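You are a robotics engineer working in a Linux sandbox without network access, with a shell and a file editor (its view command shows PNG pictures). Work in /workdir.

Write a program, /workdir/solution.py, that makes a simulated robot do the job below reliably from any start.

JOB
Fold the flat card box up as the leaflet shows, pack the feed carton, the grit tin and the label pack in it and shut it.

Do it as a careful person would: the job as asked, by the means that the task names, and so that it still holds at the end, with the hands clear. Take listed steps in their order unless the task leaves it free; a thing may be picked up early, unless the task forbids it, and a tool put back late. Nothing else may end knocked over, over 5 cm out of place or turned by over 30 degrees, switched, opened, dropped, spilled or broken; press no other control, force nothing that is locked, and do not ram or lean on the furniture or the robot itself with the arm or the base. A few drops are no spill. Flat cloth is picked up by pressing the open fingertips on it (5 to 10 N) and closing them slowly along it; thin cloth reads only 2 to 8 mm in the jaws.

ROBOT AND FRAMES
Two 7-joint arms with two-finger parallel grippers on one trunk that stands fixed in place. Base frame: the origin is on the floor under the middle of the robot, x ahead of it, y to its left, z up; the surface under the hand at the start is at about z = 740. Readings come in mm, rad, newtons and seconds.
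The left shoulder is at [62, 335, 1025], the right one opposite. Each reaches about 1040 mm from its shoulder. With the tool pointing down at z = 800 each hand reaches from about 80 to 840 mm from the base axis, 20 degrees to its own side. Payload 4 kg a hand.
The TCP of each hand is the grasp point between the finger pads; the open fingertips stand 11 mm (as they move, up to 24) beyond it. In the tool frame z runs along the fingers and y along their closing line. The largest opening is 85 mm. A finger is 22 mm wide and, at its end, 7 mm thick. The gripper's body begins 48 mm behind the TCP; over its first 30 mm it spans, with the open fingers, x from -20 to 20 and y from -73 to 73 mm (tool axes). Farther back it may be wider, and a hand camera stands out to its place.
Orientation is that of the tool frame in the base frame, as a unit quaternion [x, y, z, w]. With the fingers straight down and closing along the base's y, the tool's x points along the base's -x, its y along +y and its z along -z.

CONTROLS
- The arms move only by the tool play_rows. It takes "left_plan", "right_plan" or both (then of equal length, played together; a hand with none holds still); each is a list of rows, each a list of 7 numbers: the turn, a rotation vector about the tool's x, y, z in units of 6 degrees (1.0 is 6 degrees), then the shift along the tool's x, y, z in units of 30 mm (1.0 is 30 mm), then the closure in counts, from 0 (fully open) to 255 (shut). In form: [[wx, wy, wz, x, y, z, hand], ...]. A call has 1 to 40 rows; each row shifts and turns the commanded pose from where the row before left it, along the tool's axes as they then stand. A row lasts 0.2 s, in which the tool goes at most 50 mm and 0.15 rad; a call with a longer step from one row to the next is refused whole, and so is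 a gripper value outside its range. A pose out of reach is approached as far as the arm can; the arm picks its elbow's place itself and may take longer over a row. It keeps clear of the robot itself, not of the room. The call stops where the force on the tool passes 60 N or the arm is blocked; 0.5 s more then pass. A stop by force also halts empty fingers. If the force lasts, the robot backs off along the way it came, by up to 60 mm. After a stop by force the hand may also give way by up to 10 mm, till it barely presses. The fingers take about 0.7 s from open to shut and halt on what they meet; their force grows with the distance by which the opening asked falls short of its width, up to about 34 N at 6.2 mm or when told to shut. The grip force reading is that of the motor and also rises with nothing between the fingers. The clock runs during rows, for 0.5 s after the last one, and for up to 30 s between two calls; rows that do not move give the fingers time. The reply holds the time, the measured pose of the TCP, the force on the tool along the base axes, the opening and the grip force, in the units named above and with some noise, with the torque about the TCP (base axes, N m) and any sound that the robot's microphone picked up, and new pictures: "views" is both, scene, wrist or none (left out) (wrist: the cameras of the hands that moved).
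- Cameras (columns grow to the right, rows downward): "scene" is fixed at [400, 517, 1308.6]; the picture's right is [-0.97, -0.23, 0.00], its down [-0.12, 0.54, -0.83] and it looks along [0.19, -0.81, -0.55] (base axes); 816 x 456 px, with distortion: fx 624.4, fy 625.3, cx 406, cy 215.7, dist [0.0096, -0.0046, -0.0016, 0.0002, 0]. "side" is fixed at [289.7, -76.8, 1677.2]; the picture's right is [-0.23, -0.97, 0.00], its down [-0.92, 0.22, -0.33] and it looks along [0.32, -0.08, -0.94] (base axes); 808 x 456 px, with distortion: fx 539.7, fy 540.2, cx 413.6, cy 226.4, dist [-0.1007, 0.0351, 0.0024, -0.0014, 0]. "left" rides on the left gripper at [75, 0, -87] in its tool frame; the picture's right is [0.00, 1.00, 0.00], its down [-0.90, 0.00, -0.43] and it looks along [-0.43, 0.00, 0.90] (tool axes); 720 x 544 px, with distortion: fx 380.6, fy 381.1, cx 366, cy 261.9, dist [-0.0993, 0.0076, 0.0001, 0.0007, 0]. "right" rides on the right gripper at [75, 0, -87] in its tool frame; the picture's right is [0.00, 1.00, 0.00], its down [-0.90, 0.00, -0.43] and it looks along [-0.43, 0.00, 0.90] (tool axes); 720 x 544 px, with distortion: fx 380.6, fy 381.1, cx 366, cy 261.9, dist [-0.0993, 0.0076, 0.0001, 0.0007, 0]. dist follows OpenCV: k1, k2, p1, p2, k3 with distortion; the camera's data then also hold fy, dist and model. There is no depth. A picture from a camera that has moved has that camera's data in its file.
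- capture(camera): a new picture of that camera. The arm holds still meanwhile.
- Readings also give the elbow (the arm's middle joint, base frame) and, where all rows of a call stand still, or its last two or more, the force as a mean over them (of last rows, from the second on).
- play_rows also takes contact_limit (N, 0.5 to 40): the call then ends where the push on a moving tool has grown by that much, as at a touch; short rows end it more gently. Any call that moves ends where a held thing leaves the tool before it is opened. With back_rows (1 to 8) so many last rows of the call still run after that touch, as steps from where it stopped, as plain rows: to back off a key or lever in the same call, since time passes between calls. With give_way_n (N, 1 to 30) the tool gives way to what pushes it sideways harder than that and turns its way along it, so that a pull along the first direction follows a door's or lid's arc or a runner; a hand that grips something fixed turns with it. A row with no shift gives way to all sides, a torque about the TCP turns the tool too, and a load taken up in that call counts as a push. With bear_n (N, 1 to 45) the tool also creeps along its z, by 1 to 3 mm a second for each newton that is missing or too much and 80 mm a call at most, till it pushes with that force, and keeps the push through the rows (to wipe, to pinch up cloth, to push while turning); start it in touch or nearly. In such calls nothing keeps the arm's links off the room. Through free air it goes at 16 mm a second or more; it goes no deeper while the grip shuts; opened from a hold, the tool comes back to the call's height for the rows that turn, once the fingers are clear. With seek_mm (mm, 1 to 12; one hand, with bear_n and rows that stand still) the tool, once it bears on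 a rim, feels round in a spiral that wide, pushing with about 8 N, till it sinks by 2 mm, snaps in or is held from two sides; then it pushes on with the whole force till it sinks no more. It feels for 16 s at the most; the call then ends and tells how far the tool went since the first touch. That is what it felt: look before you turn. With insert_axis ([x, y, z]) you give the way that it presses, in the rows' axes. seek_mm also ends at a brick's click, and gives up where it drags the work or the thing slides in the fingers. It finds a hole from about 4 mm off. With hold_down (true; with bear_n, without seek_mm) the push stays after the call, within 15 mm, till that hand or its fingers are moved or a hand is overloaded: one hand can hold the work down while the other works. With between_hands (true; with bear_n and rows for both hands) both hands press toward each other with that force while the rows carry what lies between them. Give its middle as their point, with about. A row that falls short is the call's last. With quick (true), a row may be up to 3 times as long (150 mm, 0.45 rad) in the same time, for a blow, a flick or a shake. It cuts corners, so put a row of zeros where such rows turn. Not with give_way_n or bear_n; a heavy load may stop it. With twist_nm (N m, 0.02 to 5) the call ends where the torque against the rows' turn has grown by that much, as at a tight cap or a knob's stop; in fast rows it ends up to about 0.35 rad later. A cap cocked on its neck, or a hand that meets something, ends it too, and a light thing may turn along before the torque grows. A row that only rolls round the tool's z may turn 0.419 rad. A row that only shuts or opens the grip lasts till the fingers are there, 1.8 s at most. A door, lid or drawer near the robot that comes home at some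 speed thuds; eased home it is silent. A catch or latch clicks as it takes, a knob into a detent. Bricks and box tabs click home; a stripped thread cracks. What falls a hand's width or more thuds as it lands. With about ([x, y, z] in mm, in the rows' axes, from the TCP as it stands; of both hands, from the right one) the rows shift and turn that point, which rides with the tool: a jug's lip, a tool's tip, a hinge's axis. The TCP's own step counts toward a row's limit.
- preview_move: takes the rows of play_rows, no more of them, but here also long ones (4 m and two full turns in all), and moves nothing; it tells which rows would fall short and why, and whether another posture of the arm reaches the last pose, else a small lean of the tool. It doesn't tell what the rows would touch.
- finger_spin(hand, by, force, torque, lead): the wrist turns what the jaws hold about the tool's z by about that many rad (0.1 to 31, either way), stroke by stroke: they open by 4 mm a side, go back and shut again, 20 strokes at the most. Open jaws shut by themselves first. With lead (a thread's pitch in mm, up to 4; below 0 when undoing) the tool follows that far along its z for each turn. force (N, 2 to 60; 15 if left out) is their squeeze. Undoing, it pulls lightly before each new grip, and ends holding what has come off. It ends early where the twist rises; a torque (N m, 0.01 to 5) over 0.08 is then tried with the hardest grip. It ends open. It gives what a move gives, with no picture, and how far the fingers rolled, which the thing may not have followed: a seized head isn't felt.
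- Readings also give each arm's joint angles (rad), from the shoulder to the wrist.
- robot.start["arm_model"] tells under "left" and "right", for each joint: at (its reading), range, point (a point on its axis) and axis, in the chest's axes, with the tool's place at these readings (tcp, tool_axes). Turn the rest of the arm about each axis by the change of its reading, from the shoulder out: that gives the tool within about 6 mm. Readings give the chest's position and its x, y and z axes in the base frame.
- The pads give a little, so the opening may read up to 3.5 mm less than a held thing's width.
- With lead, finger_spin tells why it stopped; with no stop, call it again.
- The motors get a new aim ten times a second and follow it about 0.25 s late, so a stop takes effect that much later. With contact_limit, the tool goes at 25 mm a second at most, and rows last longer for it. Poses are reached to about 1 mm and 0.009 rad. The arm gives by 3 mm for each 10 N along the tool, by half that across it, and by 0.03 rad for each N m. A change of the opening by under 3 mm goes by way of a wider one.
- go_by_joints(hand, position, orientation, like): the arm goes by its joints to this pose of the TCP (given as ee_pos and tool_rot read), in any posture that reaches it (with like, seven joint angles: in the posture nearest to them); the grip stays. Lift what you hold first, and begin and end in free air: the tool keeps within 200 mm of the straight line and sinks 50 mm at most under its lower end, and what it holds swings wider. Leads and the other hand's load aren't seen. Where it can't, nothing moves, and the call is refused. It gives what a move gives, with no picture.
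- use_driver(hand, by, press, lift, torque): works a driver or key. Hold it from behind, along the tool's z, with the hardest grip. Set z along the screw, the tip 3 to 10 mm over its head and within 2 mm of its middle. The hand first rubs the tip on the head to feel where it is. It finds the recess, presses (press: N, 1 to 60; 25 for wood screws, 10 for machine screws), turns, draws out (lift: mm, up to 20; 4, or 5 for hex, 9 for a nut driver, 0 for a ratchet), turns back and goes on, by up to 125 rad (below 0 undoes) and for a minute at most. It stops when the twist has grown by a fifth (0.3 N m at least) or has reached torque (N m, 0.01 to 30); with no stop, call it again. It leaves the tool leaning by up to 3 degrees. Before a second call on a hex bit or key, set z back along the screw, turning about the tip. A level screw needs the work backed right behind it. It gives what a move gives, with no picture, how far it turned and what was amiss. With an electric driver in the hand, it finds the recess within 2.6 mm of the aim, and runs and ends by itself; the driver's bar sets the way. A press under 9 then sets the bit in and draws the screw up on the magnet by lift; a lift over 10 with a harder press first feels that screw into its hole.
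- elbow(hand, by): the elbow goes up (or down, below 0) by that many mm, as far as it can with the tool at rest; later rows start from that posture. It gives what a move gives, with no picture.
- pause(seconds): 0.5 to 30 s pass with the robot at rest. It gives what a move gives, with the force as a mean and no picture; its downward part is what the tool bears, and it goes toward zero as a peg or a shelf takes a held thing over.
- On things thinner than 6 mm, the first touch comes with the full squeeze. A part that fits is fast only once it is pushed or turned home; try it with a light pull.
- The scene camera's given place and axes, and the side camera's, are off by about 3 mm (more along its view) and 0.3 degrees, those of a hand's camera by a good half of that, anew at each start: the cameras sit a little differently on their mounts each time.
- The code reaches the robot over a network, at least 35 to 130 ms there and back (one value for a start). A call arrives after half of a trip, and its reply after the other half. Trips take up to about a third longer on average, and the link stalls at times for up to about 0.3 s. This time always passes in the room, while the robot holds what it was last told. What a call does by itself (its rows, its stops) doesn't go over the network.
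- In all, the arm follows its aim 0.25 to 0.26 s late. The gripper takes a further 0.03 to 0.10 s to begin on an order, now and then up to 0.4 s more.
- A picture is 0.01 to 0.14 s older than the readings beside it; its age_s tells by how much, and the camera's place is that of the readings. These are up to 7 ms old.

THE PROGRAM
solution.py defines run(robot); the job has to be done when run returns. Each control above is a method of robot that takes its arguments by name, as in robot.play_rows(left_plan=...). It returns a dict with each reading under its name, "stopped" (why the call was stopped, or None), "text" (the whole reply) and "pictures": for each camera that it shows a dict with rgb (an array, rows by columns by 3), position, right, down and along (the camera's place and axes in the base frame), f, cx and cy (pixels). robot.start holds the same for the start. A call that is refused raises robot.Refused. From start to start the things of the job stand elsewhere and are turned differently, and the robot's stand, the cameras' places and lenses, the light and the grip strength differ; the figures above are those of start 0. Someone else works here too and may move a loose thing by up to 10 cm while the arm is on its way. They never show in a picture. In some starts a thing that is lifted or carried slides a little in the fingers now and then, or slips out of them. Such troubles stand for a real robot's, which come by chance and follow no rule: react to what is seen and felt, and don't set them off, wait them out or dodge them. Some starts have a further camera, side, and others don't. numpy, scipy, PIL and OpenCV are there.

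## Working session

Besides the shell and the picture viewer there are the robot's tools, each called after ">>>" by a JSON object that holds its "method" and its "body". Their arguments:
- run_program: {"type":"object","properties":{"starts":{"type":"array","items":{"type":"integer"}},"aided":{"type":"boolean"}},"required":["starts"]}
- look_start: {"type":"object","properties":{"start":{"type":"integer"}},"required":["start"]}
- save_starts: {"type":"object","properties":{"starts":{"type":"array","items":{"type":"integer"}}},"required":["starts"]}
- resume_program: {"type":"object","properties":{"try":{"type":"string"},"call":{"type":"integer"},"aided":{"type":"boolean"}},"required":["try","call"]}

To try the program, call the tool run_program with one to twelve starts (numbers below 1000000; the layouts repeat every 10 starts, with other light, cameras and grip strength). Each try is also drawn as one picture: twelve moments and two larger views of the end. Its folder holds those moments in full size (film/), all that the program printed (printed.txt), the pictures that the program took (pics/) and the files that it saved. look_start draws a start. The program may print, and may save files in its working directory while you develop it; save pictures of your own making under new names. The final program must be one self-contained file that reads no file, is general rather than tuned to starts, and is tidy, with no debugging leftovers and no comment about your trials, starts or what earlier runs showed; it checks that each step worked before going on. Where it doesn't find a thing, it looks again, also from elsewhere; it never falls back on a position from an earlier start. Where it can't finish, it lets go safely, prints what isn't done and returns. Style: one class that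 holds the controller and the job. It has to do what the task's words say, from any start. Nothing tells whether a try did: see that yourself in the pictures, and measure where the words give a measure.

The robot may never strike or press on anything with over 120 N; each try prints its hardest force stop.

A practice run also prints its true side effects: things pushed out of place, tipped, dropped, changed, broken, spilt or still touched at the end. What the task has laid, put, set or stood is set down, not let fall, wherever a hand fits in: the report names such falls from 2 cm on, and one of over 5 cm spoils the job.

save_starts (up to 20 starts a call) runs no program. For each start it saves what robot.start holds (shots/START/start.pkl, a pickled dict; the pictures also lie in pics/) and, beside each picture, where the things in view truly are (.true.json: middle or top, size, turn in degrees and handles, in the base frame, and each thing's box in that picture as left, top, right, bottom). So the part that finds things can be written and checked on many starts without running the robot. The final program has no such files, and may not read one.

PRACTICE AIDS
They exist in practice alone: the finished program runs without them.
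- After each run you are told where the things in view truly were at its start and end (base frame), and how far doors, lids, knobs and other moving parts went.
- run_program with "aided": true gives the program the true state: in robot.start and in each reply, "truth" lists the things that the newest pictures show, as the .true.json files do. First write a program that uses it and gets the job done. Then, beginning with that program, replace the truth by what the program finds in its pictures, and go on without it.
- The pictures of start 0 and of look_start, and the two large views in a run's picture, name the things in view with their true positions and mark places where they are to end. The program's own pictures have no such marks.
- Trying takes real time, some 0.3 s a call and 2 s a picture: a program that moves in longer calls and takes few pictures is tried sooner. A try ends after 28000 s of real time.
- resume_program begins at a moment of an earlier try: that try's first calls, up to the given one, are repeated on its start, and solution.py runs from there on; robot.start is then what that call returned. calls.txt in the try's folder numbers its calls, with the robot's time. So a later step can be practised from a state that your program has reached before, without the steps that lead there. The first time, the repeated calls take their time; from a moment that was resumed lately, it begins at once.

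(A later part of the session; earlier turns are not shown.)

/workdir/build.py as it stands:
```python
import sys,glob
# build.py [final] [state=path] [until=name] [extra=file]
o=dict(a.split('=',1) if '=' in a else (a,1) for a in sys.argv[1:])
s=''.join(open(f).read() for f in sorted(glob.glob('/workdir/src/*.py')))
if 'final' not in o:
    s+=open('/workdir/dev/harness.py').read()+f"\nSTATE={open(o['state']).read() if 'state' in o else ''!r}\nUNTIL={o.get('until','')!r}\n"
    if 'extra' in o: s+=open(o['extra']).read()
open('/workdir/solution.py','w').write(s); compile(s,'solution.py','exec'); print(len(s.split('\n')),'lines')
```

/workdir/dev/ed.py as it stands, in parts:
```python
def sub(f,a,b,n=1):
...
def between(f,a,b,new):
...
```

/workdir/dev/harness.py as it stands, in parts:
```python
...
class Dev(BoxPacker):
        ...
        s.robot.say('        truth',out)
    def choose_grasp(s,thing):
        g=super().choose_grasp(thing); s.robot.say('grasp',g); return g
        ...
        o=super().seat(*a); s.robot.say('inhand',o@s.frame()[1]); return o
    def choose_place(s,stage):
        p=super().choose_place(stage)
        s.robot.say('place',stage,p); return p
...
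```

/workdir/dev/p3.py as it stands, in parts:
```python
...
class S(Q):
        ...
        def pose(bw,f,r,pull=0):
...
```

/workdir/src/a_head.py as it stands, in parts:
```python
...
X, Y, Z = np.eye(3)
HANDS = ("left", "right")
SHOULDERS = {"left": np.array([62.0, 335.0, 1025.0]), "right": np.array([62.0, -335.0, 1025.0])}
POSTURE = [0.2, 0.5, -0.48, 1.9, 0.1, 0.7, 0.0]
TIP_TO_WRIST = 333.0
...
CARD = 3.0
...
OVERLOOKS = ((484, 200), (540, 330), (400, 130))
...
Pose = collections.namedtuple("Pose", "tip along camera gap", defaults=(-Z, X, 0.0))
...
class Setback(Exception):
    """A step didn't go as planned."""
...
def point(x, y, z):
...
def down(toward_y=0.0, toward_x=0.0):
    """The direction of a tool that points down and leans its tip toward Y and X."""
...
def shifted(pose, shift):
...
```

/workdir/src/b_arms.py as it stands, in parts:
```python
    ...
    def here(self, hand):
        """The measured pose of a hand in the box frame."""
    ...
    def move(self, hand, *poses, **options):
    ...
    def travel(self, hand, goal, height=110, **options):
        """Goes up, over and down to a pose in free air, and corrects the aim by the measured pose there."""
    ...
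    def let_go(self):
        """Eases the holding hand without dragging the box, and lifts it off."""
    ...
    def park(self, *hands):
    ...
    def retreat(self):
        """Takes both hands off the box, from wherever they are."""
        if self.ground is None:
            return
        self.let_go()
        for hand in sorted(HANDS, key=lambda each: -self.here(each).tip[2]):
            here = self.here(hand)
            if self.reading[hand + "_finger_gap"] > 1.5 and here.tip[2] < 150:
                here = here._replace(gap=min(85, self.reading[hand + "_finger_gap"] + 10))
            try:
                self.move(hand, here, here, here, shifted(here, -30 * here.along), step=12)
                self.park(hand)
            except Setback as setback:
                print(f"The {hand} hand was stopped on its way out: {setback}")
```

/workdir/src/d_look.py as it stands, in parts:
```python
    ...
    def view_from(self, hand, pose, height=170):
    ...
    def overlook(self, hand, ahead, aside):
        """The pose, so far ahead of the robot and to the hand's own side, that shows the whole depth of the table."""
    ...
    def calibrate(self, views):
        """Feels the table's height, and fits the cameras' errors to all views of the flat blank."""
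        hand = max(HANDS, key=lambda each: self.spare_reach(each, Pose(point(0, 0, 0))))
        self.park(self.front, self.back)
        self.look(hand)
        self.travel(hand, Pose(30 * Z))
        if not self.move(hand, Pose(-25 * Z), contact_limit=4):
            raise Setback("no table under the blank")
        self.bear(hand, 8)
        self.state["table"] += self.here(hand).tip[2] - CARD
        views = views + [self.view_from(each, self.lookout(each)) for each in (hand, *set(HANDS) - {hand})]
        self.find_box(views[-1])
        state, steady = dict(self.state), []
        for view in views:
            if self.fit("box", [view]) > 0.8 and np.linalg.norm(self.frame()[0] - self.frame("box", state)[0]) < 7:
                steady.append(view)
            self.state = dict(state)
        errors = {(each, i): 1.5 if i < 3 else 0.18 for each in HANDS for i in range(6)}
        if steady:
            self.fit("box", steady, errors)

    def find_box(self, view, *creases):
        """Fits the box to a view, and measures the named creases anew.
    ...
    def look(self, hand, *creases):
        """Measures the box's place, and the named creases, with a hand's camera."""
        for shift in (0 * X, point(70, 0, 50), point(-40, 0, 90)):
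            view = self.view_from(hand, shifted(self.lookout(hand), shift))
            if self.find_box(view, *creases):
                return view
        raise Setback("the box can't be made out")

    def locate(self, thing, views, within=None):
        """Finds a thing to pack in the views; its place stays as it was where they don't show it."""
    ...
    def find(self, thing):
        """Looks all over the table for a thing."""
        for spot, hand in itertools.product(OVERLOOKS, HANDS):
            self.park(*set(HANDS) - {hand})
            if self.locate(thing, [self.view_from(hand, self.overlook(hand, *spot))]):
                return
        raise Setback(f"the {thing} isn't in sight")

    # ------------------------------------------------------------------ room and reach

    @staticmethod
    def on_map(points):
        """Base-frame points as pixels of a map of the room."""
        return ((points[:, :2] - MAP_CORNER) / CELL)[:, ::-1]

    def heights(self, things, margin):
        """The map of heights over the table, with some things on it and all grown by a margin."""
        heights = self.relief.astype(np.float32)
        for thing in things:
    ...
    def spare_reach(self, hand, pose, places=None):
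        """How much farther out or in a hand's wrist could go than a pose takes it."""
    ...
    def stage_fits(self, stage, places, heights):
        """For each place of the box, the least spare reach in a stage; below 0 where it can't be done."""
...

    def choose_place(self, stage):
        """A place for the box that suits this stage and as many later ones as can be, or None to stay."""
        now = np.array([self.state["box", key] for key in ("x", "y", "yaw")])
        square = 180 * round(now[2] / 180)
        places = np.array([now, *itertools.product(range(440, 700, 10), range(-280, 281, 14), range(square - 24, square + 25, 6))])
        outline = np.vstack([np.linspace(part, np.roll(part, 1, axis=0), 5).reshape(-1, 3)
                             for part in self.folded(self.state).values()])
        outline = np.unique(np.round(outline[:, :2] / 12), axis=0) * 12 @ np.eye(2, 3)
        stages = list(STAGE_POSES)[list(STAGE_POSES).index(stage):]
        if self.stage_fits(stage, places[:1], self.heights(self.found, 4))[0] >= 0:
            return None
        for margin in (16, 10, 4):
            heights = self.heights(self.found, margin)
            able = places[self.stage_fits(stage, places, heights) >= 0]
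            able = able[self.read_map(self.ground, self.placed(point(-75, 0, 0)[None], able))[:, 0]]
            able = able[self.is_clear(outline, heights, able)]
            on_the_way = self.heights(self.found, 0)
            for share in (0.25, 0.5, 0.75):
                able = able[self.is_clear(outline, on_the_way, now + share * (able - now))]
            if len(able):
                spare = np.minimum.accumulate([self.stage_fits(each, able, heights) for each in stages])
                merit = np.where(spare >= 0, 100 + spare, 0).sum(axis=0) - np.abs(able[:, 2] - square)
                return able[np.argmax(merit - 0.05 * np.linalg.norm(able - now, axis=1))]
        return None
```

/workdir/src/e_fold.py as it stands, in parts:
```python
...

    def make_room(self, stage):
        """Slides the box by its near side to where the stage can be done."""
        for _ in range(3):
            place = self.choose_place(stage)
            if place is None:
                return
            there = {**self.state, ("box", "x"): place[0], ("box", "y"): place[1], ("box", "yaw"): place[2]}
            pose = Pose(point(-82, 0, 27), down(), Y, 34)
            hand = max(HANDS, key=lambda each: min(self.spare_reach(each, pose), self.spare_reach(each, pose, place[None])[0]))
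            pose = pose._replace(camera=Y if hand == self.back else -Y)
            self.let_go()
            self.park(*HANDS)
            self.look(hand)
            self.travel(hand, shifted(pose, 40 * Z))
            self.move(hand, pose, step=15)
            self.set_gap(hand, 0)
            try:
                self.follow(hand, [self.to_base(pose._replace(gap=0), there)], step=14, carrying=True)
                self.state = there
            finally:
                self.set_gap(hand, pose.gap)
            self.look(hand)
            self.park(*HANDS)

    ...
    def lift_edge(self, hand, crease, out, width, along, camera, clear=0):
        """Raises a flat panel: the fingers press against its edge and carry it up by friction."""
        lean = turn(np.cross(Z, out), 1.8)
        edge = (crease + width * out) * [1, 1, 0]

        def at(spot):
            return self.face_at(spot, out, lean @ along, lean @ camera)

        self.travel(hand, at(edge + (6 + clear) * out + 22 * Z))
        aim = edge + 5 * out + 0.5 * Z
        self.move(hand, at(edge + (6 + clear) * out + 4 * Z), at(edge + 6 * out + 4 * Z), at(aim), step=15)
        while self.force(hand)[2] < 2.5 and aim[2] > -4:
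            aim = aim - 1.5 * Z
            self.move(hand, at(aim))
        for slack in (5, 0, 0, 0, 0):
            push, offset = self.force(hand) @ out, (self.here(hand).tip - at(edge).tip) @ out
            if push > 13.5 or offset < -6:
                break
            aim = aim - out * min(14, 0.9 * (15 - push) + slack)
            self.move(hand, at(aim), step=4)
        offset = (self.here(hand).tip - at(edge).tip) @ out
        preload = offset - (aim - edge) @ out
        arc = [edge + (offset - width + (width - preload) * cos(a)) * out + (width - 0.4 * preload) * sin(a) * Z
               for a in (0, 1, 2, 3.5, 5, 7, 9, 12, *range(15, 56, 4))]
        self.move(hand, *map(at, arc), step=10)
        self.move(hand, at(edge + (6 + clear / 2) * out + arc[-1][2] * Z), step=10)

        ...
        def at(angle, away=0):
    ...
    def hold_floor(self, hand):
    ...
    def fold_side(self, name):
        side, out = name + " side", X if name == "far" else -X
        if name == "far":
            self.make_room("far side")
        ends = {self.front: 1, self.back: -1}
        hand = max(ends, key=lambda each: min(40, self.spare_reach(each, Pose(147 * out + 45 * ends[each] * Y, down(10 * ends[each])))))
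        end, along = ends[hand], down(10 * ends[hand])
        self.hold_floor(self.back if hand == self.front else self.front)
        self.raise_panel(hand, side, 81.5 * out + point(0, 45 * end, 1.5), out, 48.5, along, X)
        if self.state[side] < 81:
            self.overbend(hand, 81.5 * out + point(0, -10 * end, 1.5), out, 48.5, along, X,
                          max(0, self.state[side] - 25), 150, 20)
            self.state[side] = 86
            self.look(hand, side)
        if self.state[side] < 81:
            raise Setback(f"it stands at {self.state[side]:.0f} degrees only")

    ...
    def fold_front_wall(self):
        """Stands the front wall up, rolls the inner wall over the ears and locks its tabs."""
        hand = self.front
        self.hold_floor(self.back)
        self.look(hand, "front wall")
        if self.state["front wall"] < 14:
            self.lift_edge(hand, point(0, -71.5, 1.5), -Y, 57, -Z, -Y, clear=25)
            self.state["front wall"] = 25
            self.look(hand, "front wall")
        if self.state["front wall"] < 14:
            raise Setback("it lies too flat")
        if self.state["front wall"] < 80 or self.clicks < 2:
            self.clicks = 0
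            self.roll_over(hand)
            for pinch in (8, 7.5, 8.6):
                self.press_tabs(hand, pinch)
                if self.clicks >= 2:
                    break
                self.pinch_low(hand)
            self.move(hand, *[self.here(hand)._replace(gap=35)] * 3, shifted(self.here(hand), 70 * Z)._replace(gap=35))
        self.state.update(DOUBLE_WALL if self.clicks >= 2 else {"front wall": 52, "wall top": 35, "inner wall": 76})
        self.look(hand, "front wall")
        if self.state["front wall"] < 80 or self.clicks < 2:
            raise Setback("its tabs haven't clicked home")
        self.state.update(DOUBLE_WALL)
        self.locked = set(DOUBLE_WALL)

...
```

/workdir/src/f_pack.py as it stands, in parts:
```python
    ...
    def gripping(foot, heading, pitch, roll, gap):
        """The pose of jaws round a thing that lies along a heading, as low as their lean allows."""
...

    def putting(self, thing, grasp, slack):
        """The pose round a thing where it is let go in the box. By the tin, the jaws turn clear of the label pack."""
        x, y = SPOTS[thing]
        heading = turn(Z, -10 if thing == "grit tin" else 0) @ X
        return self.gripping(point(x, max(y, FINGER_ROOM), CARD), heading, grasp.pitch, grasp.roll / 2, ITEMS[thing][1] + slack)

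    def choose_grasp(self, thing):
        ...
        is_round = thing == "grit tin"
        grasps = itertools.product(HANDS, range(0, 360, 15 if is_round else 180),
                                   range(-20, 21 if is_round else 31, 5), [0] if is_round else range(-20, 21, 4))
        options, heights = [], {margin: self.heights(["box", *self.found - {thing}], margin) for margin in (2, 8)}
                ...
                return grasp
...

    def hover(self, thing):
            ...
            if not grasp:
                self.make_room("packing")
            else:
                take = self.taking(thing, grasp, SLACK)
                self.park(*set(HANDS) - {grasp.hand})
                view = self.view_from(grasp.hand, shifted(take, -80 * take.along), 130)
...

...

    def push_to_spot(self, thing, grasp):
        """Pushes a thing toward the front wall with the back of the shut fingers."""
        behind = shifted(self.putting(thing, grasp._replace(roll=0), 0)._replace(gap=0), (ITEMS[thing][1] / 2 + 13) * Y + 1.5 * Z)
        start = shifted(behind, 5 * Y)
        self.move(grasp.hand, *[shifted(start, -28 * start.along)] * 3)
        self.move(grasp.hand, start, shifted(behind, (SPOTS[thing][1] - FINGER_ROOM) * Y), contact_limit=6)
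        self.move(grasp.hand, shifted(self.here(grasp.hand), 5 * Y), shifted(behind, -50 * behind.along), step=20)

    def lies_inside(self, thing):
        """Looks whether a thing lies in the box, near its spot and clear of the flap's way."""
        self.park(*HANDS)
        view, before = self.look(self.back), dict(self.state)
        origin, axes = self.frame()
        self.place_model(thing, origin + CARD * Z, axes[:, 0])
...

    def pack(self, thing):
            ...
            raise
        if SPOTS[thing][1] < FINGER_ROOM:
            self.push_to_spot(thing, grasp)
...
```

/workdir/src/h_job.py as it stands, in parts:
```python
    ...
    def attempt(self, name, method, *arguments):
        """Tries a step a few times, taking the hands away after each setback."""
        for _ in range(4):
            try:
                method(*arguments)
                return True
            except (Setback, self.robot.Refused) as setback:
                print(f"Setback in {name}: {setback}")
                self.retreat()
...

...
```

```bash
cd /workdir; ls runs/053_start2/pics | head -20; ls runs/053_start2; ls pics | tail -30; cat dev/tv.py; cat dev/mock.py
```

```text
000_left.json
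000_left.png
000_right.json
000_right.png
000_scene.json
000_scene.png
000_side.json
000_side.png
007_left.json
007_left.png
008_right.json
008_right.png
012_right.json
012_right.png
021_right.json
021_right.png
022_left.json
022_left.png
023_right.json
023_right.png
calls.txt
film
film.png
log.txt
pics
printed.txt
relief.png
solution.py
state_0000.txt
state_0017.txt
state_0039.txt
state_0070.txt
state_0085.txt
state_0091.txt
state_0106.txt
state_0180.txt
state_0194.txt
state_0200.txt
state_0225.txt
state_0240.txt
state_0257.txt
state_0285.txt
state_0305.txt
state_0325.txt
state_0347.txt
leaf.png
m.png
rect013.png
rect017.png
sides.png
import sys,pickle,time,json,glob,base64,zlib; sys.path.insert(0,'.')
from tab import truth
exec(''.join(open(f).read() for f in sorted(glob.glob('src/*.py'))))
np.set_printoptions(precision=1,suppress=True,linewidth=200)
class R:
    start=pickle.load(open('shots/1/start.pkl','rb'))
def new(state=None):
    b=BoxPacker(R)
    if state: b.__dict__.update(pickle.loads(zlib.decompress(base64.b64decode(open(state).read())))[1])
    return b
def pic(f):
    p=json.load(open(f.replace('.png','.json'))); p=p.get('camera',p) if isinstance(p.get('camera'),dict) else p
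    p['rgb']=cv2.imread(f)[...,::-1].copy(); return p
def view(b,f):
    p=pic(f); v=b.make_view('left' if 'left' in f else 'right',p)
    lens=np.array([[p["f"],0,p["cx"]],[0,p.get("fy",p["f"]),p["cy"]],[0,0,1]])
    v['bgr']=cv2.undistort(np.ascontiguousarray(p['rgb'][...,::-1]),lens,np.array(p['dist'],float),None,v['lens']); return v
def draw(b,v,things,im=None):
    im=v['bgr'].copy() if im is None else im
    for t in things:
        for part in b.solids(t):
            cv2.polylines(im,[cv2.convexHull(np.round(np.clip(b.project(v,part,b.state),-5000,5000)*8).astype(np.int32))],True,(255,0,255),1,cv2.LINE_AA,3)
    return im
def grey(m): return cv2.cvtColor((np.clip(m*127+128,0,255)).astype(np.uint8),cv2.COLOR_GRAY2BGR)
def picmap(run):
    calls=[int(l.split()[0]) for l in open(f'runs/{run}/calls.txt') if l.strip().endswith('capture')]
    fs=[f for f in sorted(glob.glob(f'runs/{run}/pics/*.png')) if '/000_' not in f]
    assert len(calls)==len(fs),(len(calls),len(fs))
    return dict(zip(calls,fs))
def state_before(run,call):
    return [f for f in sorted(glob.glob(f'runs/{run}/state_*.txt')) if int(f[-8:-4])<=call][-1]
exec(open('dev/tv.py').read())
import sys
class Refused(Exception): pass
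class Fake:
    Refused=Refused
    def __init__(s,i):
        s.start=pickle.load(open(f'shots/{i}/start.pkl','rb')); s.r={k:v for k,v in s.start.items() if k!='pictures'}; s.r.update(text='',stopped=None); s.i=i; s.t=0; s.n=0; s.low={}
        s.p={h:(np.array(s.r[h+'_ee_pos'],float),Rotation.from_quat(s.r[h+'_tool_rot']).as_matrix()) for h in HANDS}
    def out(s):
        s.n+=1
        for h in HANDS: s.r[h+'_ee_pos']=s.p[h][0]; s.r[h+'_tool_rot']=Rotation.from_matrix(s.p[h][1]).as_quat()
        return dict(s.r)
    def go_by_joints(s,hand,position,orientation,like):
        s.p[hand]=np.array(position),Rotation.from_quat(orientation).as_matrix(); s.t+=4; return s.out()
    def pause(s,seconds): s.t+=seconds; return s.out()
    def play_rows(s,**k):
        for h in HANDS:
            for row in k.get(h+'_plan',[]):
                p,R_=s.p[h]; d=np.array(row[3:6])*30; w=np.radians(np.array(row[:3])*6)
                assert np.linalg.norm(d)<=50 and np.linalg.norm(w)<=0.15
                s.p[h]=p+R_@d,R_@cv2.Rodrigues(w)[0]; s.r[h+'_finger_gap']=85.5-row[6]*0.335+(7 if s.b.holding else 0); s.t+=0.2
                wr=s.p[h][0]-310*s.p[h][1][:,2]; dist=np.linalg.norm(wr-SHOULDERS[h]); a=s.low.get(h,(999,0)); s.low[h]=(min(a[0],dist),max(a[1],dist))
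        s.t+=0.6; return s.out()
    def capture(s,camera):
        s.n+=1; return {'pictures':{camera:pic([f for f in sorted(glob.glob(f'runs/049_start{s.i}/pics/00[6-9]_*.png')) if camera in f][0])}}
class M(BoxPacker):
    holding=False
    def calibrate(s,v): s.park(*HANDS)
    def view(s,h): return super().view(h) if s.ground is None else None
    def fit(s,*a,**k): return super().fit(*a,**k) if s.ground is None else 0
    def locate(s,t,v,within=None):
        if s.ground is None: return super().locate(t,v,within)
        return within!=85 or t in s.inside and (s.state.update({(t,'x'):s.placed(point(*SPOTS[t],0)[None])[0,0],(t,'y'):s.placed(point(*SPOTS[t],0)[None])[0,1]}) or True)
    def find_box(s,v,*c): return True
    def bear(s,*a): pass
    def force(s,h): return np.array([0,0,5.])+(14*sys._getframe(1).f_locals['out'] if sys._getframe(1).f_code.co_name=='lift_edge' else 0)
    def press_tabs(s,*a): super().press_tabs(*a); s.clicks=2
    def pick_up(s,t,g):
        s.holding=True; print('     ',t,g,s.taking(t,g,0).tip); super().pick_up(t,g); s.holding=False; s.inside.add(t)
    def choose_place(s,st):
        t=time.time(); p=super().choose_place(st)
        if p is not None or s.stage_fits(st,np.array([[s.state['box',k] for k in ('x','y','yaw')]]),s.heights(s.found,4))[0]<0: print('      place',st,p,round(time.time()-t,1))
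        return p
    def attempt(s,name,*a):
        s.robot.low={}; r=super().attempt(name,*a)
        w={h:np.round(v).tolist() for h,v in s.robot.low.items() if v[0]<275 or v[1]>722}
        if w: print('  ',name,w)
        return r
for i in map(int,sys.argv[1:]):
    r=Fake(i); b=M(r); r.b=b; b.inside=set(); print('layout',i); b.run(); print('   calls',r.n,'t',round(r.t))
```

View /workdir/start0/pics/000_scene.png

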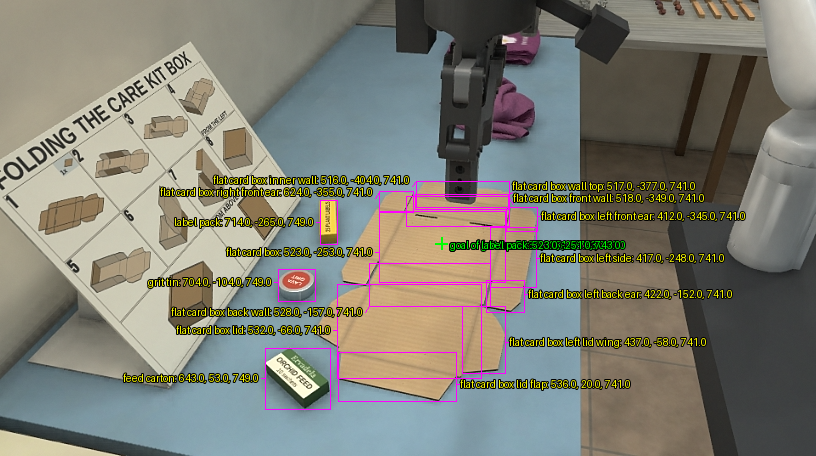

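View /workdir/pics/leaf.png

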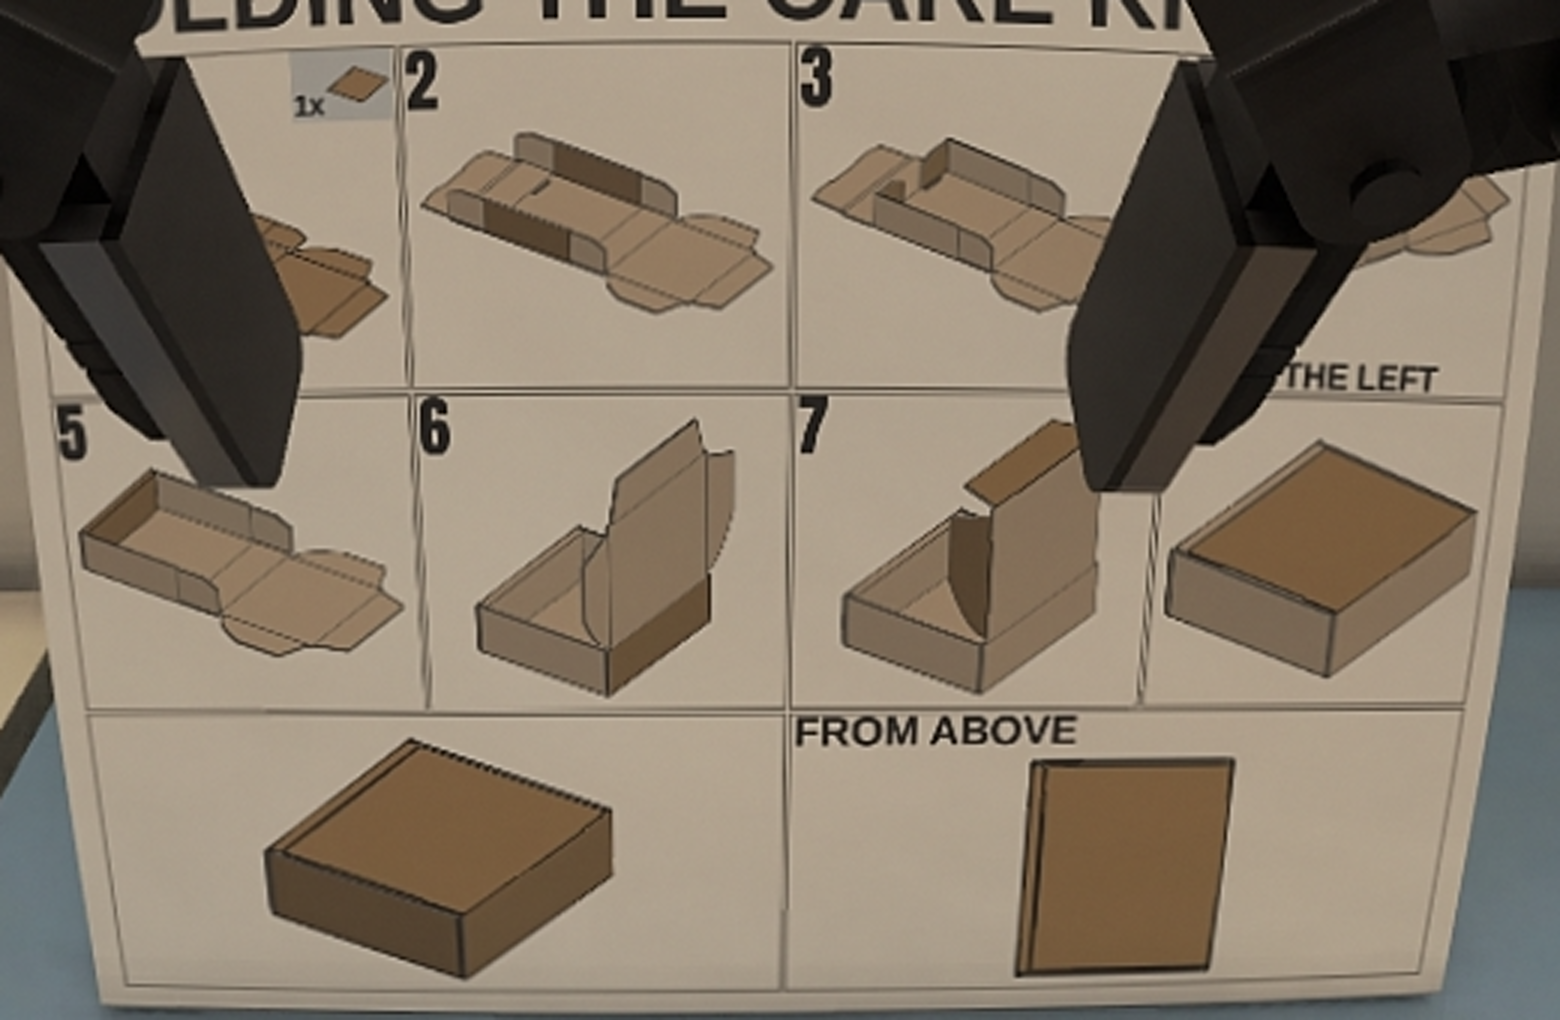

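```bash
cd /workdir; grep -n "locate\|=====\|RETREAT" runs/053_start3/log.txt | cut -c1-200 | head -50; echo; grep -A25 "raising the lid" runs/053_start2/log.txt | cut -c1-220; for i in 0 2 3 4 5 6 8 9; do grep "^[0-9]* end" runs/053_start$i/log.txt | tail -2 | head -1 | cut -c1-260; done
```

```text
1:0 ===== finding the box and the things 0s
4:6 locate label pack True q1.00 [ 798.1 -158.6    0.   -87.6] ([797.0, -161.0, 749.0], 92.0, 0) [158.  -79.7   0. ]
5:6 locate grit tin True q1.00 [650.4  24.9   0.   -0. ] ([650.0, 24.0, 749.0], 1.0, 0) [  22.5 -272.3    0. ]
6:6 locate feed carton True q0.97 [709.8 134.3   0.   33.7] ([709.0, 132.0, 749.0], 33.0, 0) [  88.9 -377.7    0. ]
19:16 ===== folding the near side 47s
42:38 ===== folding the far side 111s
78:71 ===== folding the near front ear 208s
96:86 ===== folding the far front ear 243s
105:92 ===== folding the inner wall 263s
121:105 ===== locking the front wall 301s
183:161 ===== folding the near back ear 374s
200:175 ===== folding the far back ear 406s
209:181 ===== folding the far wing 424s
238:208 ===== folding the near wing 479s
256:224 ===== folding the lid's flap 514s
274:239 ===== packing the label pack 551s
278:242 locate label pack False q-1.00 [ 535.7 -155.4    3.    16.1] ([797.0, -161.0, 749.0], 92.0, 0) [0. 0. 3.]
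281:244 locate label pack True q1.00 [ 795.6 -161.5    0.   -87.6] ([797.0, -161.0, 749.0], 92.0, 0) [247.9  78.    0. ]
285:246 RETREAT <run_path>.Setback: the fingers came down on something
291:251 locate label pack False q-1.00 [ 535.6 -155.4    3.    16.1] ([775.0, -204.0, 749.0], 94.0, 0) [0. 0. 3.]
294:253 locate label pack True q1.00 [ 772.8 -204.2    0.   -85.7] ([775.0, -204.0, 749.0], 94.0, 0) [214.3 112.8   0. ]
297:255 locate label pack True q1.00 [ 772.7 -204.7    0.   -85.8] ([775.0, -204.0, 749.0], 94.0, 0) [214.  113.3   0. ]
322:278 locate label pack True q0.92 [ 541.2 -114.7    3.    18.1] ([544.0, -117.0, 752.0], 15.0, 0) [ 16.4 -36.2   3. ]
324:278 ===== packing the grit tin 613s
326:279 locate grit tin False q-1.00 [ 535.5 -154.1    3.    16.1] ([650.0, 24.0, 749.0], 1.0, 0) [0. 0. 3.]
329:281 locate grit tin True q1.00 [649.8  23.5   0.    0.1] ([650.0, 24.0, 749.0], 1.0, 0) [ 159.1 -138.9    0. ]
348:298 locate grit tin True q1.00 [ 496.3 -171.5    3.    16.1] ([498.0, -172.0, 752.0], 12.0, 0) [-42.5   5.6   3. ]
350:298 ===== packing the feed carton 637s
352:299 locate feed carton False q-1.00 [ 535.6 -154.3    3.    16.1] ([709.0, 132.0, 749.0], 33.0, 0) [0. 0. 3.]
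355:301 locate feed carton True q0.91 [708.9 132.1   0.   32.9] ([709.0, 132.0, 749.0], 33.0, 0) [ 246.1 -226.9    0. ]
374:318 locate feed carton True q1.00 [ 567.7 -155.7    3.    15.9] ([569.0, -158.0, 752.0], 16.0, 0) [30.5 10.2  3. ]
376:318 ===== raising the lid 663s
399:339 ===== shutting the lid 699s

325 ===== raising the lid 624s
325 place lid None
326 look l () True q0.98 [550.4 -65.2 198.3]  err -0.9 1.0 yaw 0.3 fw=90/90 wt=85/79 iw=95/100 fl=58/57 ns=90/89 nfe=90/90 nbe=93/81 nw=96/93 fs=90/90 ffe=90/90 fbe=93/93 fw=93/92
327   travel l tip[  1.  -64.   74.8] d[1.  0.4 1.5] F[-0.2  0.   0.4] g0.1
328   hold l tip[  1.5 -65.1  57.9] d[ 1.6 -0.6  1.6] F[-0.1 -0.4 -0.1] g0.1
329   bear l tip[  1.5 -64.7  56.8] d[ 1.5 -0.2  3.5] F[-0.8 -1.6  4.5] g0.1
330   bear l tip[  1.6 -65.3  56.1] d[ 2.2  2.9 14.3] F[-1.   1.2 22.2] g0.1
331 look r ('back wall', 'flap') True q1.00 [549.3 -65.  198.5]  err -1.9 0.4 yaw 0.5 fw=90/90 wt=85/79 iw=95/100 fl=57/57 ns=90/89 nfe=90/90 nbe=93/81 nw=96/93 fs=90/90 ffe=90/90 fbe=93/93 fw=93/92
332   travel r tip[ -0.2 303.3  79.2] d[-0.1  1.3  1.9] F[-0.4  0.1 -0.7] g30.0 oF[-1.8  1.7 22.3]
333   raise_lid r tip[ -2.5 261.5  18.9] d[-2.4 -2.2  1.4] F[-0.4  0.2 -0.2] g30.0 oF[-1.5  1.4 22.4]
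334         truth  b=None l=-0.0 f=56.7 fl[ 1.9 -0.4  2. ] y-0 t0
335   raise_lid r tip[ -2.2 263.1  19.1] d[-2.2 -0.4  2. ] F[ 1.   3.  -0.2] g3.1 oF[-2.2  1.9 22. ]
336         truth  b=None l=0.4 f=57.4 fl[ 1.9 -0.4  2. ] y-0 t0
337   raise_lid r tip[  0.2  96.3 201.3] d[ 0.3 -0.3  1.8] F[ 1.1  1.  -0.6] g3.1 oF[-0.7 -2.4 22.1]
338         truth  b=None l=27.3 f=24.1 fl[ 2.8 -0.1  5. ] y1 t3
340   raise_lid r tip[ -0.8 196.4 148.7] d[-0.8 -1.3 -0.3] F[ 2.5  1.3 -0.2] g2.7 oF[-0.4  2.1 22.3]
341         truth  b=None l=15.0 f=49.1 fl[ 2.8 -0.1  2. ] y-0 t0
342   raise_lid r tip[ -1.7 195.9 149.1] d[-1.7 -1.8 -0.4] F[-0.2  0.7  0.4] g29.9 oF[-0.1  1.3 22.3]
343         truth  b=None l=12.9 f=49.2 fl[ 1.9 -0.4  2. ] y-0 t0
344   raise_lid r tip[  0.4 187.1 220.3] d[ 0.3 -1.5  0.8] F[ 0.1 -0.4 -1.1] g29.9 oF[-0.   2.  21.9]
345         truth  b=None l=11.6 f=49.2 fl[ 1.9 -0.4  2. ] y-0 t0
346   travel r tip[-67.5 248.6 195.8] d[ 0.5 -1.4  0.8] F[0.1 0.1 0.1] g0.1 oF[-0.2  1.7 21.2]
347 look r ('back wall',) True q0.93 [550.1 -64.4 198.5]  err -1.0 0.1 yaw 0.5 fw=90/90 wt=85/79 iw=95/100 bw=36/-0 l=0/12 fl=57/49 ns=90/89 nfe=90/90 nbe=93/87 nw=96/93 fs=90/90 ffe=90/90 fbe=93/93 fw=96/92
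347 end [550.1 -64.4 198.5]  err -1.0 0.1 yaw 0.5 fw=90/90 wt=85/79 iw=95/100 bw=36/-0 l=0/12 fl=57/49 ns=90/89 nfe=90/90 nbe=93/87 nw=96/93 fs=90/90 ffe=90/90 fbe=93/93 fw=96/92
347 ===== shutting the lid 660s
348   travel r tip[ -1.2 277.5  45.3] d[-1.1 -2.5  0.3] F[ 0.1  0.1 -0.4] g0.1 oF[-0.3  2.6 20.1]
321 end [ 442.9 -185.   347.1]  err 0.9 0.2 yaw 0.1 fw=90/90 wt=85/80 iw=95/99 bw=34/-0 fl=55/52 ns=90/89 nfe=90/90 nbe=93/93 nw=99/95 fs=90/89 ffe=90/90 fbe=93/95 fw=94/93
347 end [550.1 -64.4 198.5]  err -1.0 0.1 yaw 0.5 fw=90/90 wt=85/79 iw=95/100 bw=36/-0 l=0/12 fl=57/49 ns=90/89 nfe=90/90 nbe=93/87 nw=96/93 fs=90/90 ffe=90/90 fbe=93/93 fw=96/92
339 end [ 536.2 -156.   196.1]  err -1.7 -0.5 yaw 0.1 fw=90/90 wt=85/79 iw=95/100 bw=35/0 fl=59/56 ns=90/89 nfe=90/90 nbe=93/92 nw=96/93 fs=90/90 ffe=90/90 fbe=93/94 fw=96/95
304 end [541.  -83.3   0.1]  err -0.0 -1.3 yaw 0.1 fw=90/90 wt=85/78 iw=95/101 bw=33/-1 fl=56/54 ns=90/89 nfe=90/90 nbe=93/88 nw=96/95 fs=90/89 ffe=90/90 fbe=93/92 fw=95/94
341 end [536.8 -69.5 353.7]  err 0.0 -1.5 yaw -0.3 fw=90/90 wt=85/79 iw=95/100 bw=34/-0 fl=57/52 ns=90/89 nfe=90/90 nbe=93/96 nw=96/93 fs=90/89 ffe=90/90 fbe=93/94 fw=94/93
375 end [542.8  56.8 192.5]  err -0.5 1.2 yaw -0.5 fw=90/90 wt=85/78 iw=95/102 bw=34/-0 fl=54/52 ns=90/90 nfe=90/90 nbe=93/88 nw=93/91 fs=90/89 ffe=90/90 fbe=93/93 fw=95/93
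325 end [545.5 -11.4 177.5]  err -0.5 0.4 yaw -0.5 fw=90/90 wt=85/79 iw=95/100 bw=34/-1 fl=56/52 ns=90/89 nfe=90/90 nbe=93/92 nw=96/93 fs=90/89 ffe=90/90 fbe=93/94 fw=97/95
324 end [530.3 -16.5 168. ]  err 0.2 -0.5 yaw -0.0 fw=90/90 wt=85/80 iw=95/99 bw=34/-0 fl=58/53 ns=90/89 nfe=90/90 nbe=93/93 nw=96/95 fs=90/89 ffe=90/90 fbe=93/93 fw=95/93
```

```bash
cd /workdir; cat dev/ed.py; python3 - <<'E'
exec(open('dev/ed.py').read())
between('a_head.py','# Length, width and height of the things to pack','# Places from which','''# Length, width and height of the things to pack, and where in the box each is to lie.
ITEMS = {"feed carton": (75, 36, 18), "grit tin": (50, 50, 18), "label pack": (100, 26, 18)}
SPOTS = {"feed carton": (-28, -28), "grit tin": (43, -21), "label pack": (0, 29)}
SLACK = 13  # how much wider than a thing the jaws come down round it
CARRY = 60  # how high a thing is carried
FINGER_ROOM = -28  # with a thing's edge nearer to the front wall than this Y, the jaws can't open

''')
E
sed -n 28,36p src/a_head.py
```

```text
def sub(f,a,b,n=1):
    f='/workdir/'+(f if '/' in f else 'src/'+f); s=open(f).read(); assert s.count(a)==n,(f,a,s.count(a)); open(f,'w').write(s.replace(a,b))
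def between(f,a,b,new):
    f='/workdir/'+(f if '/' in f else 'src/'+f); s=open(f).read(); i=s.index(a); j=s.index(b,i+1) if b else len(s); open(f,'w').write(s[:i]+new+s[j:])
ITEMS = {"feed carton": (75, 36, 18), "grit tin": (50, 50, 18), "label pack": (100, 26, 18)}
SPOTS = {"feed carton": (-28, -28), "grit tin": (43, -21), "label pack": (0, 29)}
SLACK = 13  # how much wider than a thing the jaws come down round it
CARRY = 60  # how high a thing is carried
FINGER_ROOM = -28  # with a thing's edge nearer to the front wall than this Y, the jaws can't open

# Places from which a hand's camera looks over the table: ahead of the robot and to the hand's side.
OVERLOOKS = ((484, 200), (540, 330), (400, 130))
```

```bash
cd /workdir; python3 - <<'E'
exec(open('dev/ed.py').read())
between('f_pack.py','    def putting(','    def choose_grasp(','''    def putting(self, thing, grasp, slack):
        """The pose round a thing where it is let go in the box."""
        (x, y), width = SPOTS[thing], ITEMS[thing][1]
        return self.gripping(point(x, max(y, FINGER_ROOM + width / 2), CARD), X, grasp.pitch, grasp.roll / 2, width + slack)

''')
sub('f_pack.py','''range(-20, 21 if is_round else 31, 5), [0] if is_round else range(-20, 21, 4))''','''range(-20, 31, 5), [0] if is_round else range(-20, 21, 4))''')
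between('f_pack.py','    def push_to_spot(','    def lies_inside(','''    def push_to_spot(self, thing, grasp):
        """Pushes a thing from where it was let go toward the front wall, with the narrow side of shut fingers."""
        (x, y), half = SPOTS[thing], ITEMS[thing][1] / 2
        options = [(hand, Pose(point(x, y + half + 12, CARD + 7), down(0, pitch), Y if hand == self.back else -Y))
                   for pitch in (0, 10, 20) for hand in (grasp.hand, OTHER[grasp.hand])]
        hand, end = max(options, key=lambda option: min(self.spare_reach(*option), 10))
        start = shifted(end, (FINGER_ROOM + half - y + 8) * Y)
        self.park(OTHER[hand])
        self.travel(hand, shifted(start, -25 * start.along), 70)
        self.move(hand, start, end, contact_limit=6)
        self.move(hand, shifted(self.here(hand), 5 * Y), shifted(start, -60 * start.along), step=20)

''')
sub('f_pack.py','view, before = self.look(self.back), dict(self.state)','view, before = self.look(self.back if SPOTS[thing][1] < 0 else self.front), dict(self.state)')
sub('f_pack.py','if SPOTS[thing][1] < FINGER_ROOM:','if SPOTS[thing][1] - ITEMS[thing][1] / 2 < FINGER_ROOM:')
sub('f_pack.py','self.park(*set(HANDS) - {grasp.hand})','self.park(OTHER[grasp.hand])')
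sub('f_pack.py','self.make_room("packing")','self.make_room("packing", wide=True)')
sub('a_head.py','HANDS = ("left", "right")\n','HANDS = ("left", "right")\nOTHER = {"left": "right", "right": "left"}\n')
sub('d_look.py','(hand, *set(HANDS) - {hand})','(hand, OTHER[hand])')
sub('d_look.py','self.park(*set(HANDS) - {hand})','self.park(OTHER[hand])')
sub('e_fold.py','self.hold_floor(self.back if hand == self.front else self.front)','self.hold_floor(OTHER[hand])')
# wide make_room
sub('d_look.py','''    def choose_place(self, stage):
        """A place for the box that suits this stage and as many later ones as can be, or None to stay."""''','''    def choose_place(self, stage, wide):
        """A place for the box that suits this stage and as many later ones as can be, or None to stay.

        A wide place also leaves room for the fingers round the things on the table.
        """''')
sub('d_look.py','if self.stage_fits(stage, places[:1], self.heights(self.found, 4))[0] >= 0:','if not wide and self.stage_fits(stage, places[:1], self.heights(self.found, 4))[0] >= 0:')
sub('d_look.py','for margin in (16, 10, 4):','for margin in (45, 30, 16) if wide else (16, 10, 4):')
sub('e_fold.py','def make_room(self, stage):','def make_room(self, stage, wide=False):')
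sub('e_fold.py','''        for _ in range(3):
            place = self.choose_place(stage)
''','''        for _ in range(1 if wide else 3):
            place = self.choose_place(stage, wide)
''')
sub('dev/harness.py','''    def choose_place(s,stage):
        p=super().choose_place(stage)''','''    def choose_place(s,stage,wide):
        p=super().choose_place(stage,wide)''')
sub('dev/mock.py','''    def choose_place(s,st):
        t=time.time(); p=super().choose_place(st)''','''    def choose_place(s,st,w):
        t=time.time(); p=super().choose_place(st,w)''')
E
grep -n "holder" src/*.py
```

```text
src/a_head.py:179:        self.holder = None
src/b_arms.py:55:                if self.holder:
src/b_arms.py:56:                    self.bear(*self.holder)
src/b_arms.py:98:        self.holder = hand, force
src/b_arms.py:105:        if self.holder:
src/b_arms.py:106:            hand, self.holder = self.holder[0], None
src/e_fold.py:98:        if not self.holder or self.holder[0] != hand:
src/e_fold.py:227:        if self.holder != (self.front, force):
src/e_fold.py:235:        if self.holder != (self.front, 38):
src/g_shut.py:42:        self.holder = None
```

```bash
cd /workdir; python3 - <<'E'
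exec(open('dev/ed.py').read())
sub('a_head.py','        self.holder = None\n','        self.holder = self.held_spot = None\n')
sub('b_arms.py','        self.holder = hand, force\n','        self.holder, self.held_spot = (hand, force), pose.tip\n')
sub('d_look.py','''            if self.find_box(view, *creases):
                return view
''','''            if self.find_box(view, *creases):
                if self.holder and np.linalg.norm(self.here(self.holder[0]).tip - self.held_spot) > 15:
                    raise Setback("the box has moved under the holding hand")
                return view
''')
sub('d_look.py','''        raise Setback(f"the {thing} isn't in sight")
''','''        raise Setback(f"the {thing} isn't in sight")

    def review(self):
        """Looks where the things still on the table lie now."""
        views = []
        for hand in HANDS * bool(self.found):
            self.park(OTHER[hand])
            views.append(self.view_from(hand, self.overlook(hand, *OVERLOOKS[0])))
        for thing in sorted(self.found):
            self.locate(thing, views)
        self.park(*HANDS)
''')
sub('e_fold.py','''        aim = edge + 5 * out + 0.5 * Z
        self.move(hand, at(edge + (6 + clear) * out + 4 * Z), at(edge + 6 * out + 4 * Z), at(aim), step=15)
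''','''        if self.move(hand, at(edge + (6 + clear) * out + 6 * Z), contact_limit=8):
            raise Setback("something lies in the way")
        aim = edge + 5 * out + 0.5 * Z
        self.move(hand, at(edge + 6 * out + 4 * Z), at(aim), step=15)
''')
sub('e_fold.py','''        hand = self.front
        self.hold_floor(self.back)
        self.look(hand, "front wall")
''','''        hand = self.front
        self.make_room("front wall")
        self.hold_floor(self.back)
        self.look(hand, "front wall")
''')
sub('h_job.py','''        for _ in range(4):
            try:
                method(*arguments)
''','''        for retry in range(4):
            try:
                if retry and self.ground is not None:
                    self.review()
                method(*arguments)
''')
sub('b_arms.py','''        self.let_go()
        for hand in sorted(HANDS, key=lambda each: -self.here(each).tip[2]):
            here = self.here(hand)
''','''        self.holder = None
        for hand in sorted(HANDS, key=lambda each: -self.here(each).tip[2]):
            here = self.here(hand)
''')
sub('b_arms.py','''            except Setback as setback:
                print(f"The {hand} hand''','''            except (Setback, self.robot.Refused) as setback:
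                print(f"The {hand} hand''')
E
sed -n 118,136p src/b_arms.py
```

```text
    def retreat(self):
        """Takes both hands off the box, from wherever they are."""
        if self.ground is None:
            return
        self.holder = None
        for hand in sorted(HANDS, key=lambda each: -self.here(each).tip[2]):
            here = self.here(hand)
            if self.reading[hand + "_finger_gap"] > 1.5 and here.tip[2] < 150:
                here = here._replace(gap=min(85, self.reading[hand + "_finger_gap"] + 10))
            try:
                self.move(hand, here, here, here, shifted(here, -30 * here.along), step=12)
                self.park(hand)
            except (Setback, self.robot.Refused) as setback:
                print(f"The {hand} hand was stopped on its way out: {setback}")
```

```bash
cd /workdir; sed -i 's/    def push_to_spot.*/&/' dev/mock.py; timeout 550 python3 dev/mock.py 0 1 2 3 4 5 6 7 8 9 2>&1 | tail -120
```

```text
layout 0
      place far side [ 510. -280.  384.] 0.1
   locking the front wall {'right': [260.0, 675.0]}
      place back ears [ 440. -182.  348.] 0.1
   folding the near back ear {'right': [267.0, 518.0]}
   folding the far back ear {'left': [375.0, 742.0]}
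   folding the far wing {'right': [268.0, 449.0]}
      feed carton Grasp(hand='left', spin=0, pitch=0, roll=0) [153.5 270.7   1.5]
   packing the feed carton {'right': [268.0, 470.0]}
      grit tin Grasp(hand='right', spin=345, pitch=0, roll=0) [244.7 129.9   1.5]
   packing the grit tin {'right': [268.0, 705.0]}
      label pack Grasp(hand='right', spin=0, pitch=0, roll=0) [287.4 -26.4   1.5]
   packing the label pack {'right': [268.0, 681.0]}
   raising the lid {'right': [268.0, 369.0]}
   shutting the lid {'right': [268.0, 419.0]}
The box is folded, packed and shut.
   calls 217 t 543
layout 1
      place wings [520. -42.   0.] 0.2
      feed carton Grasp(hand='left', spin=0, pitch=0, roll=-8) [246.  152.9   5. ]
      grit tin Grasp(hand='left', spin=0, pitch=0, roll=0) [190.3 259.9   1.5]
      label pack Grasp(hand='right', spin=180, pitch=15, roll=0) [205.8  17.5   4.3]
The box is folded, packed and shut.
   calls 206 t 515
layout 2
      place far side [550. -70. 198.] 0.2
   folding the far side {'right': [454.0, 725.0]}
   folding the far wing {'right': [491.0, 727.0]}
      feed carton Grasp(hand='left', spin=180, pitch=0, roll=0) [ 186.7 -187.     1.5]
      grit tin Grasp(hand='left', spin=0, pitch=5, roll=0) [ 291.3 -169.4    2.5]
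   packing the grit tin {'left': [378.0, 726.0]}
      label pack Grasp(hand='left', spin=180, pitch=-15, roll=20) [299.4  -5.6  11.2]
   shutting the lid {'right': [491.0, 724.0]}
The box is folded, packed and shut.
   calls 214 t 536
layout 3
      place far side [ 530. -154.  198.] 0.2
      feed carton Grasp(hand='left', spin=0, pitch=0, roll=0) [ 260.  -218.5    1.5]
   packing the feed carton {'left': [418.0, 735.0]}
      grit tin Grasp(hand='left', spin=15, pitch=0, roll=0) [ 169.8 -132.9    1.5]
   packing the grit tin {'left': [418.0, 726.0]}
      label pack Grasp(hand='right', spin=180, pitch=0, roll=16) [253.5  87.3   7. ]
   shutting the lid {'right': [502.0, 742.0]}
The box is folded, packed and shut.
   calls 215 t 540
layout 4
      place far side [530. -84.   0.] 0.2
   locking the front wall {'right': [272.0, 523.0]}
   folding the far back ear {'left': [366.0, 731.0]}
      feed carton Grasp(hand='left', spin=0, pitch=0, roll=0) [216.8 256.4   1.5]
   packing the feed carton {'left': [366.0, 725.0]}
      grit tin Grasp(hand='right', spin=15, pitch=15, roll=0) [253.1  47.4   4.3]
      label pack Grasp(hand='right', spin=0, pitch=0, roll=0) [ 145.1 -233.2    1.5]
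The box is folded, packed and shut.
   calls 210 t 525
layout 5
      place front wall [530. -70. 354.] 0.1
   folding the far back ear {'left': [392.0, 737.0]}
      feed carton Grasp(hand='left', spin=0, pitch=0, roll=0) [171.4 283.    1.5]
      grit tin Grasp(hand='left', spin=345, pitch=5, roll=0) [194.1 173.5   2.5]
      label pack Grasp(hand='right', spin=0, pitch=0, roll=0) [ 120.1 -177.9    1.5]
The box is folded, packed and shut.
   calls 210 t 524
layout 6
      place far side [530.  56. 192.] 0.2
   folding the far back ear {'right': [424.0, 743.0]}
      feed carton Grasp(hand='left', spin=0, pitch=0, roll=8) [289.8 -87.8   5. ]
      grit tin Grasp(hand='right', spin=15, pitch=20, roll=0) [250.3 181.2   5.3]
      label pack Grasp(hand='right', spin=0, pitch=0, roll=0) [138.7 323.3   1.5]
The box is folded, packed and shut.
   calls 210 t 525
layout 7
      place far side [ 550. -112.  198.] 0.2
   folding the far wing {'right': [503.0, 726.0]}
      feed carton Grasp(hand='left', spin=0, pitch=0, roll=0) [ 224.  -232.5    1.5]
      grit tin Grasp(hand='right', spin=15, pitch=10, roll=0) [222.9  45.9   3.4]
      label pack Grasp(hand='left', spin=0, pitch=0, roll=12) [ 300.9 -139.5    5.7]
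   shutting the lid {'right': [503.0, 741.0]}
The box is folded, packed and shut.
   calls 214 t 533
layout 8
   folding the far side {'right': [365.0, 725.0]}
      feed carton Grasp(hand='left', spin=0, pitch=0, roll=0) [ 185.5 -129.8    1.5]
   packing the feed carton {'left': [379.0, 723.0]}
      grit tin Grasp(hand='left', spin=315, pitch=10, roll=0) [203.8 -51.2   3.4]
      label pack Grasp(hand='right', spin=0, pitch=10, roll=0) [198.3  48.6   3.4]
The box is folded, packed and shut.
   calls 207 t 515
layout 9
      place front wall [530. -28. 168.] 0.2
      feed carton Grasp(hand='left', spin=0, pitch=0, roll=0) [ 144.4 -126.4    1.5]
      grit tin Grasp(hand='right', spin=345, pitch=0, roll=0) [130.6 -17.6   1.5]
      label pack Grasp(hand='right', spin=0, pitch=0, roll=0) [199.8 111.8   1.5]
The box is folded, packed and shut.
   calls 210 t 521
```

```bash
cd /workdir; python3 build.py
```

```text
1381 lines
```

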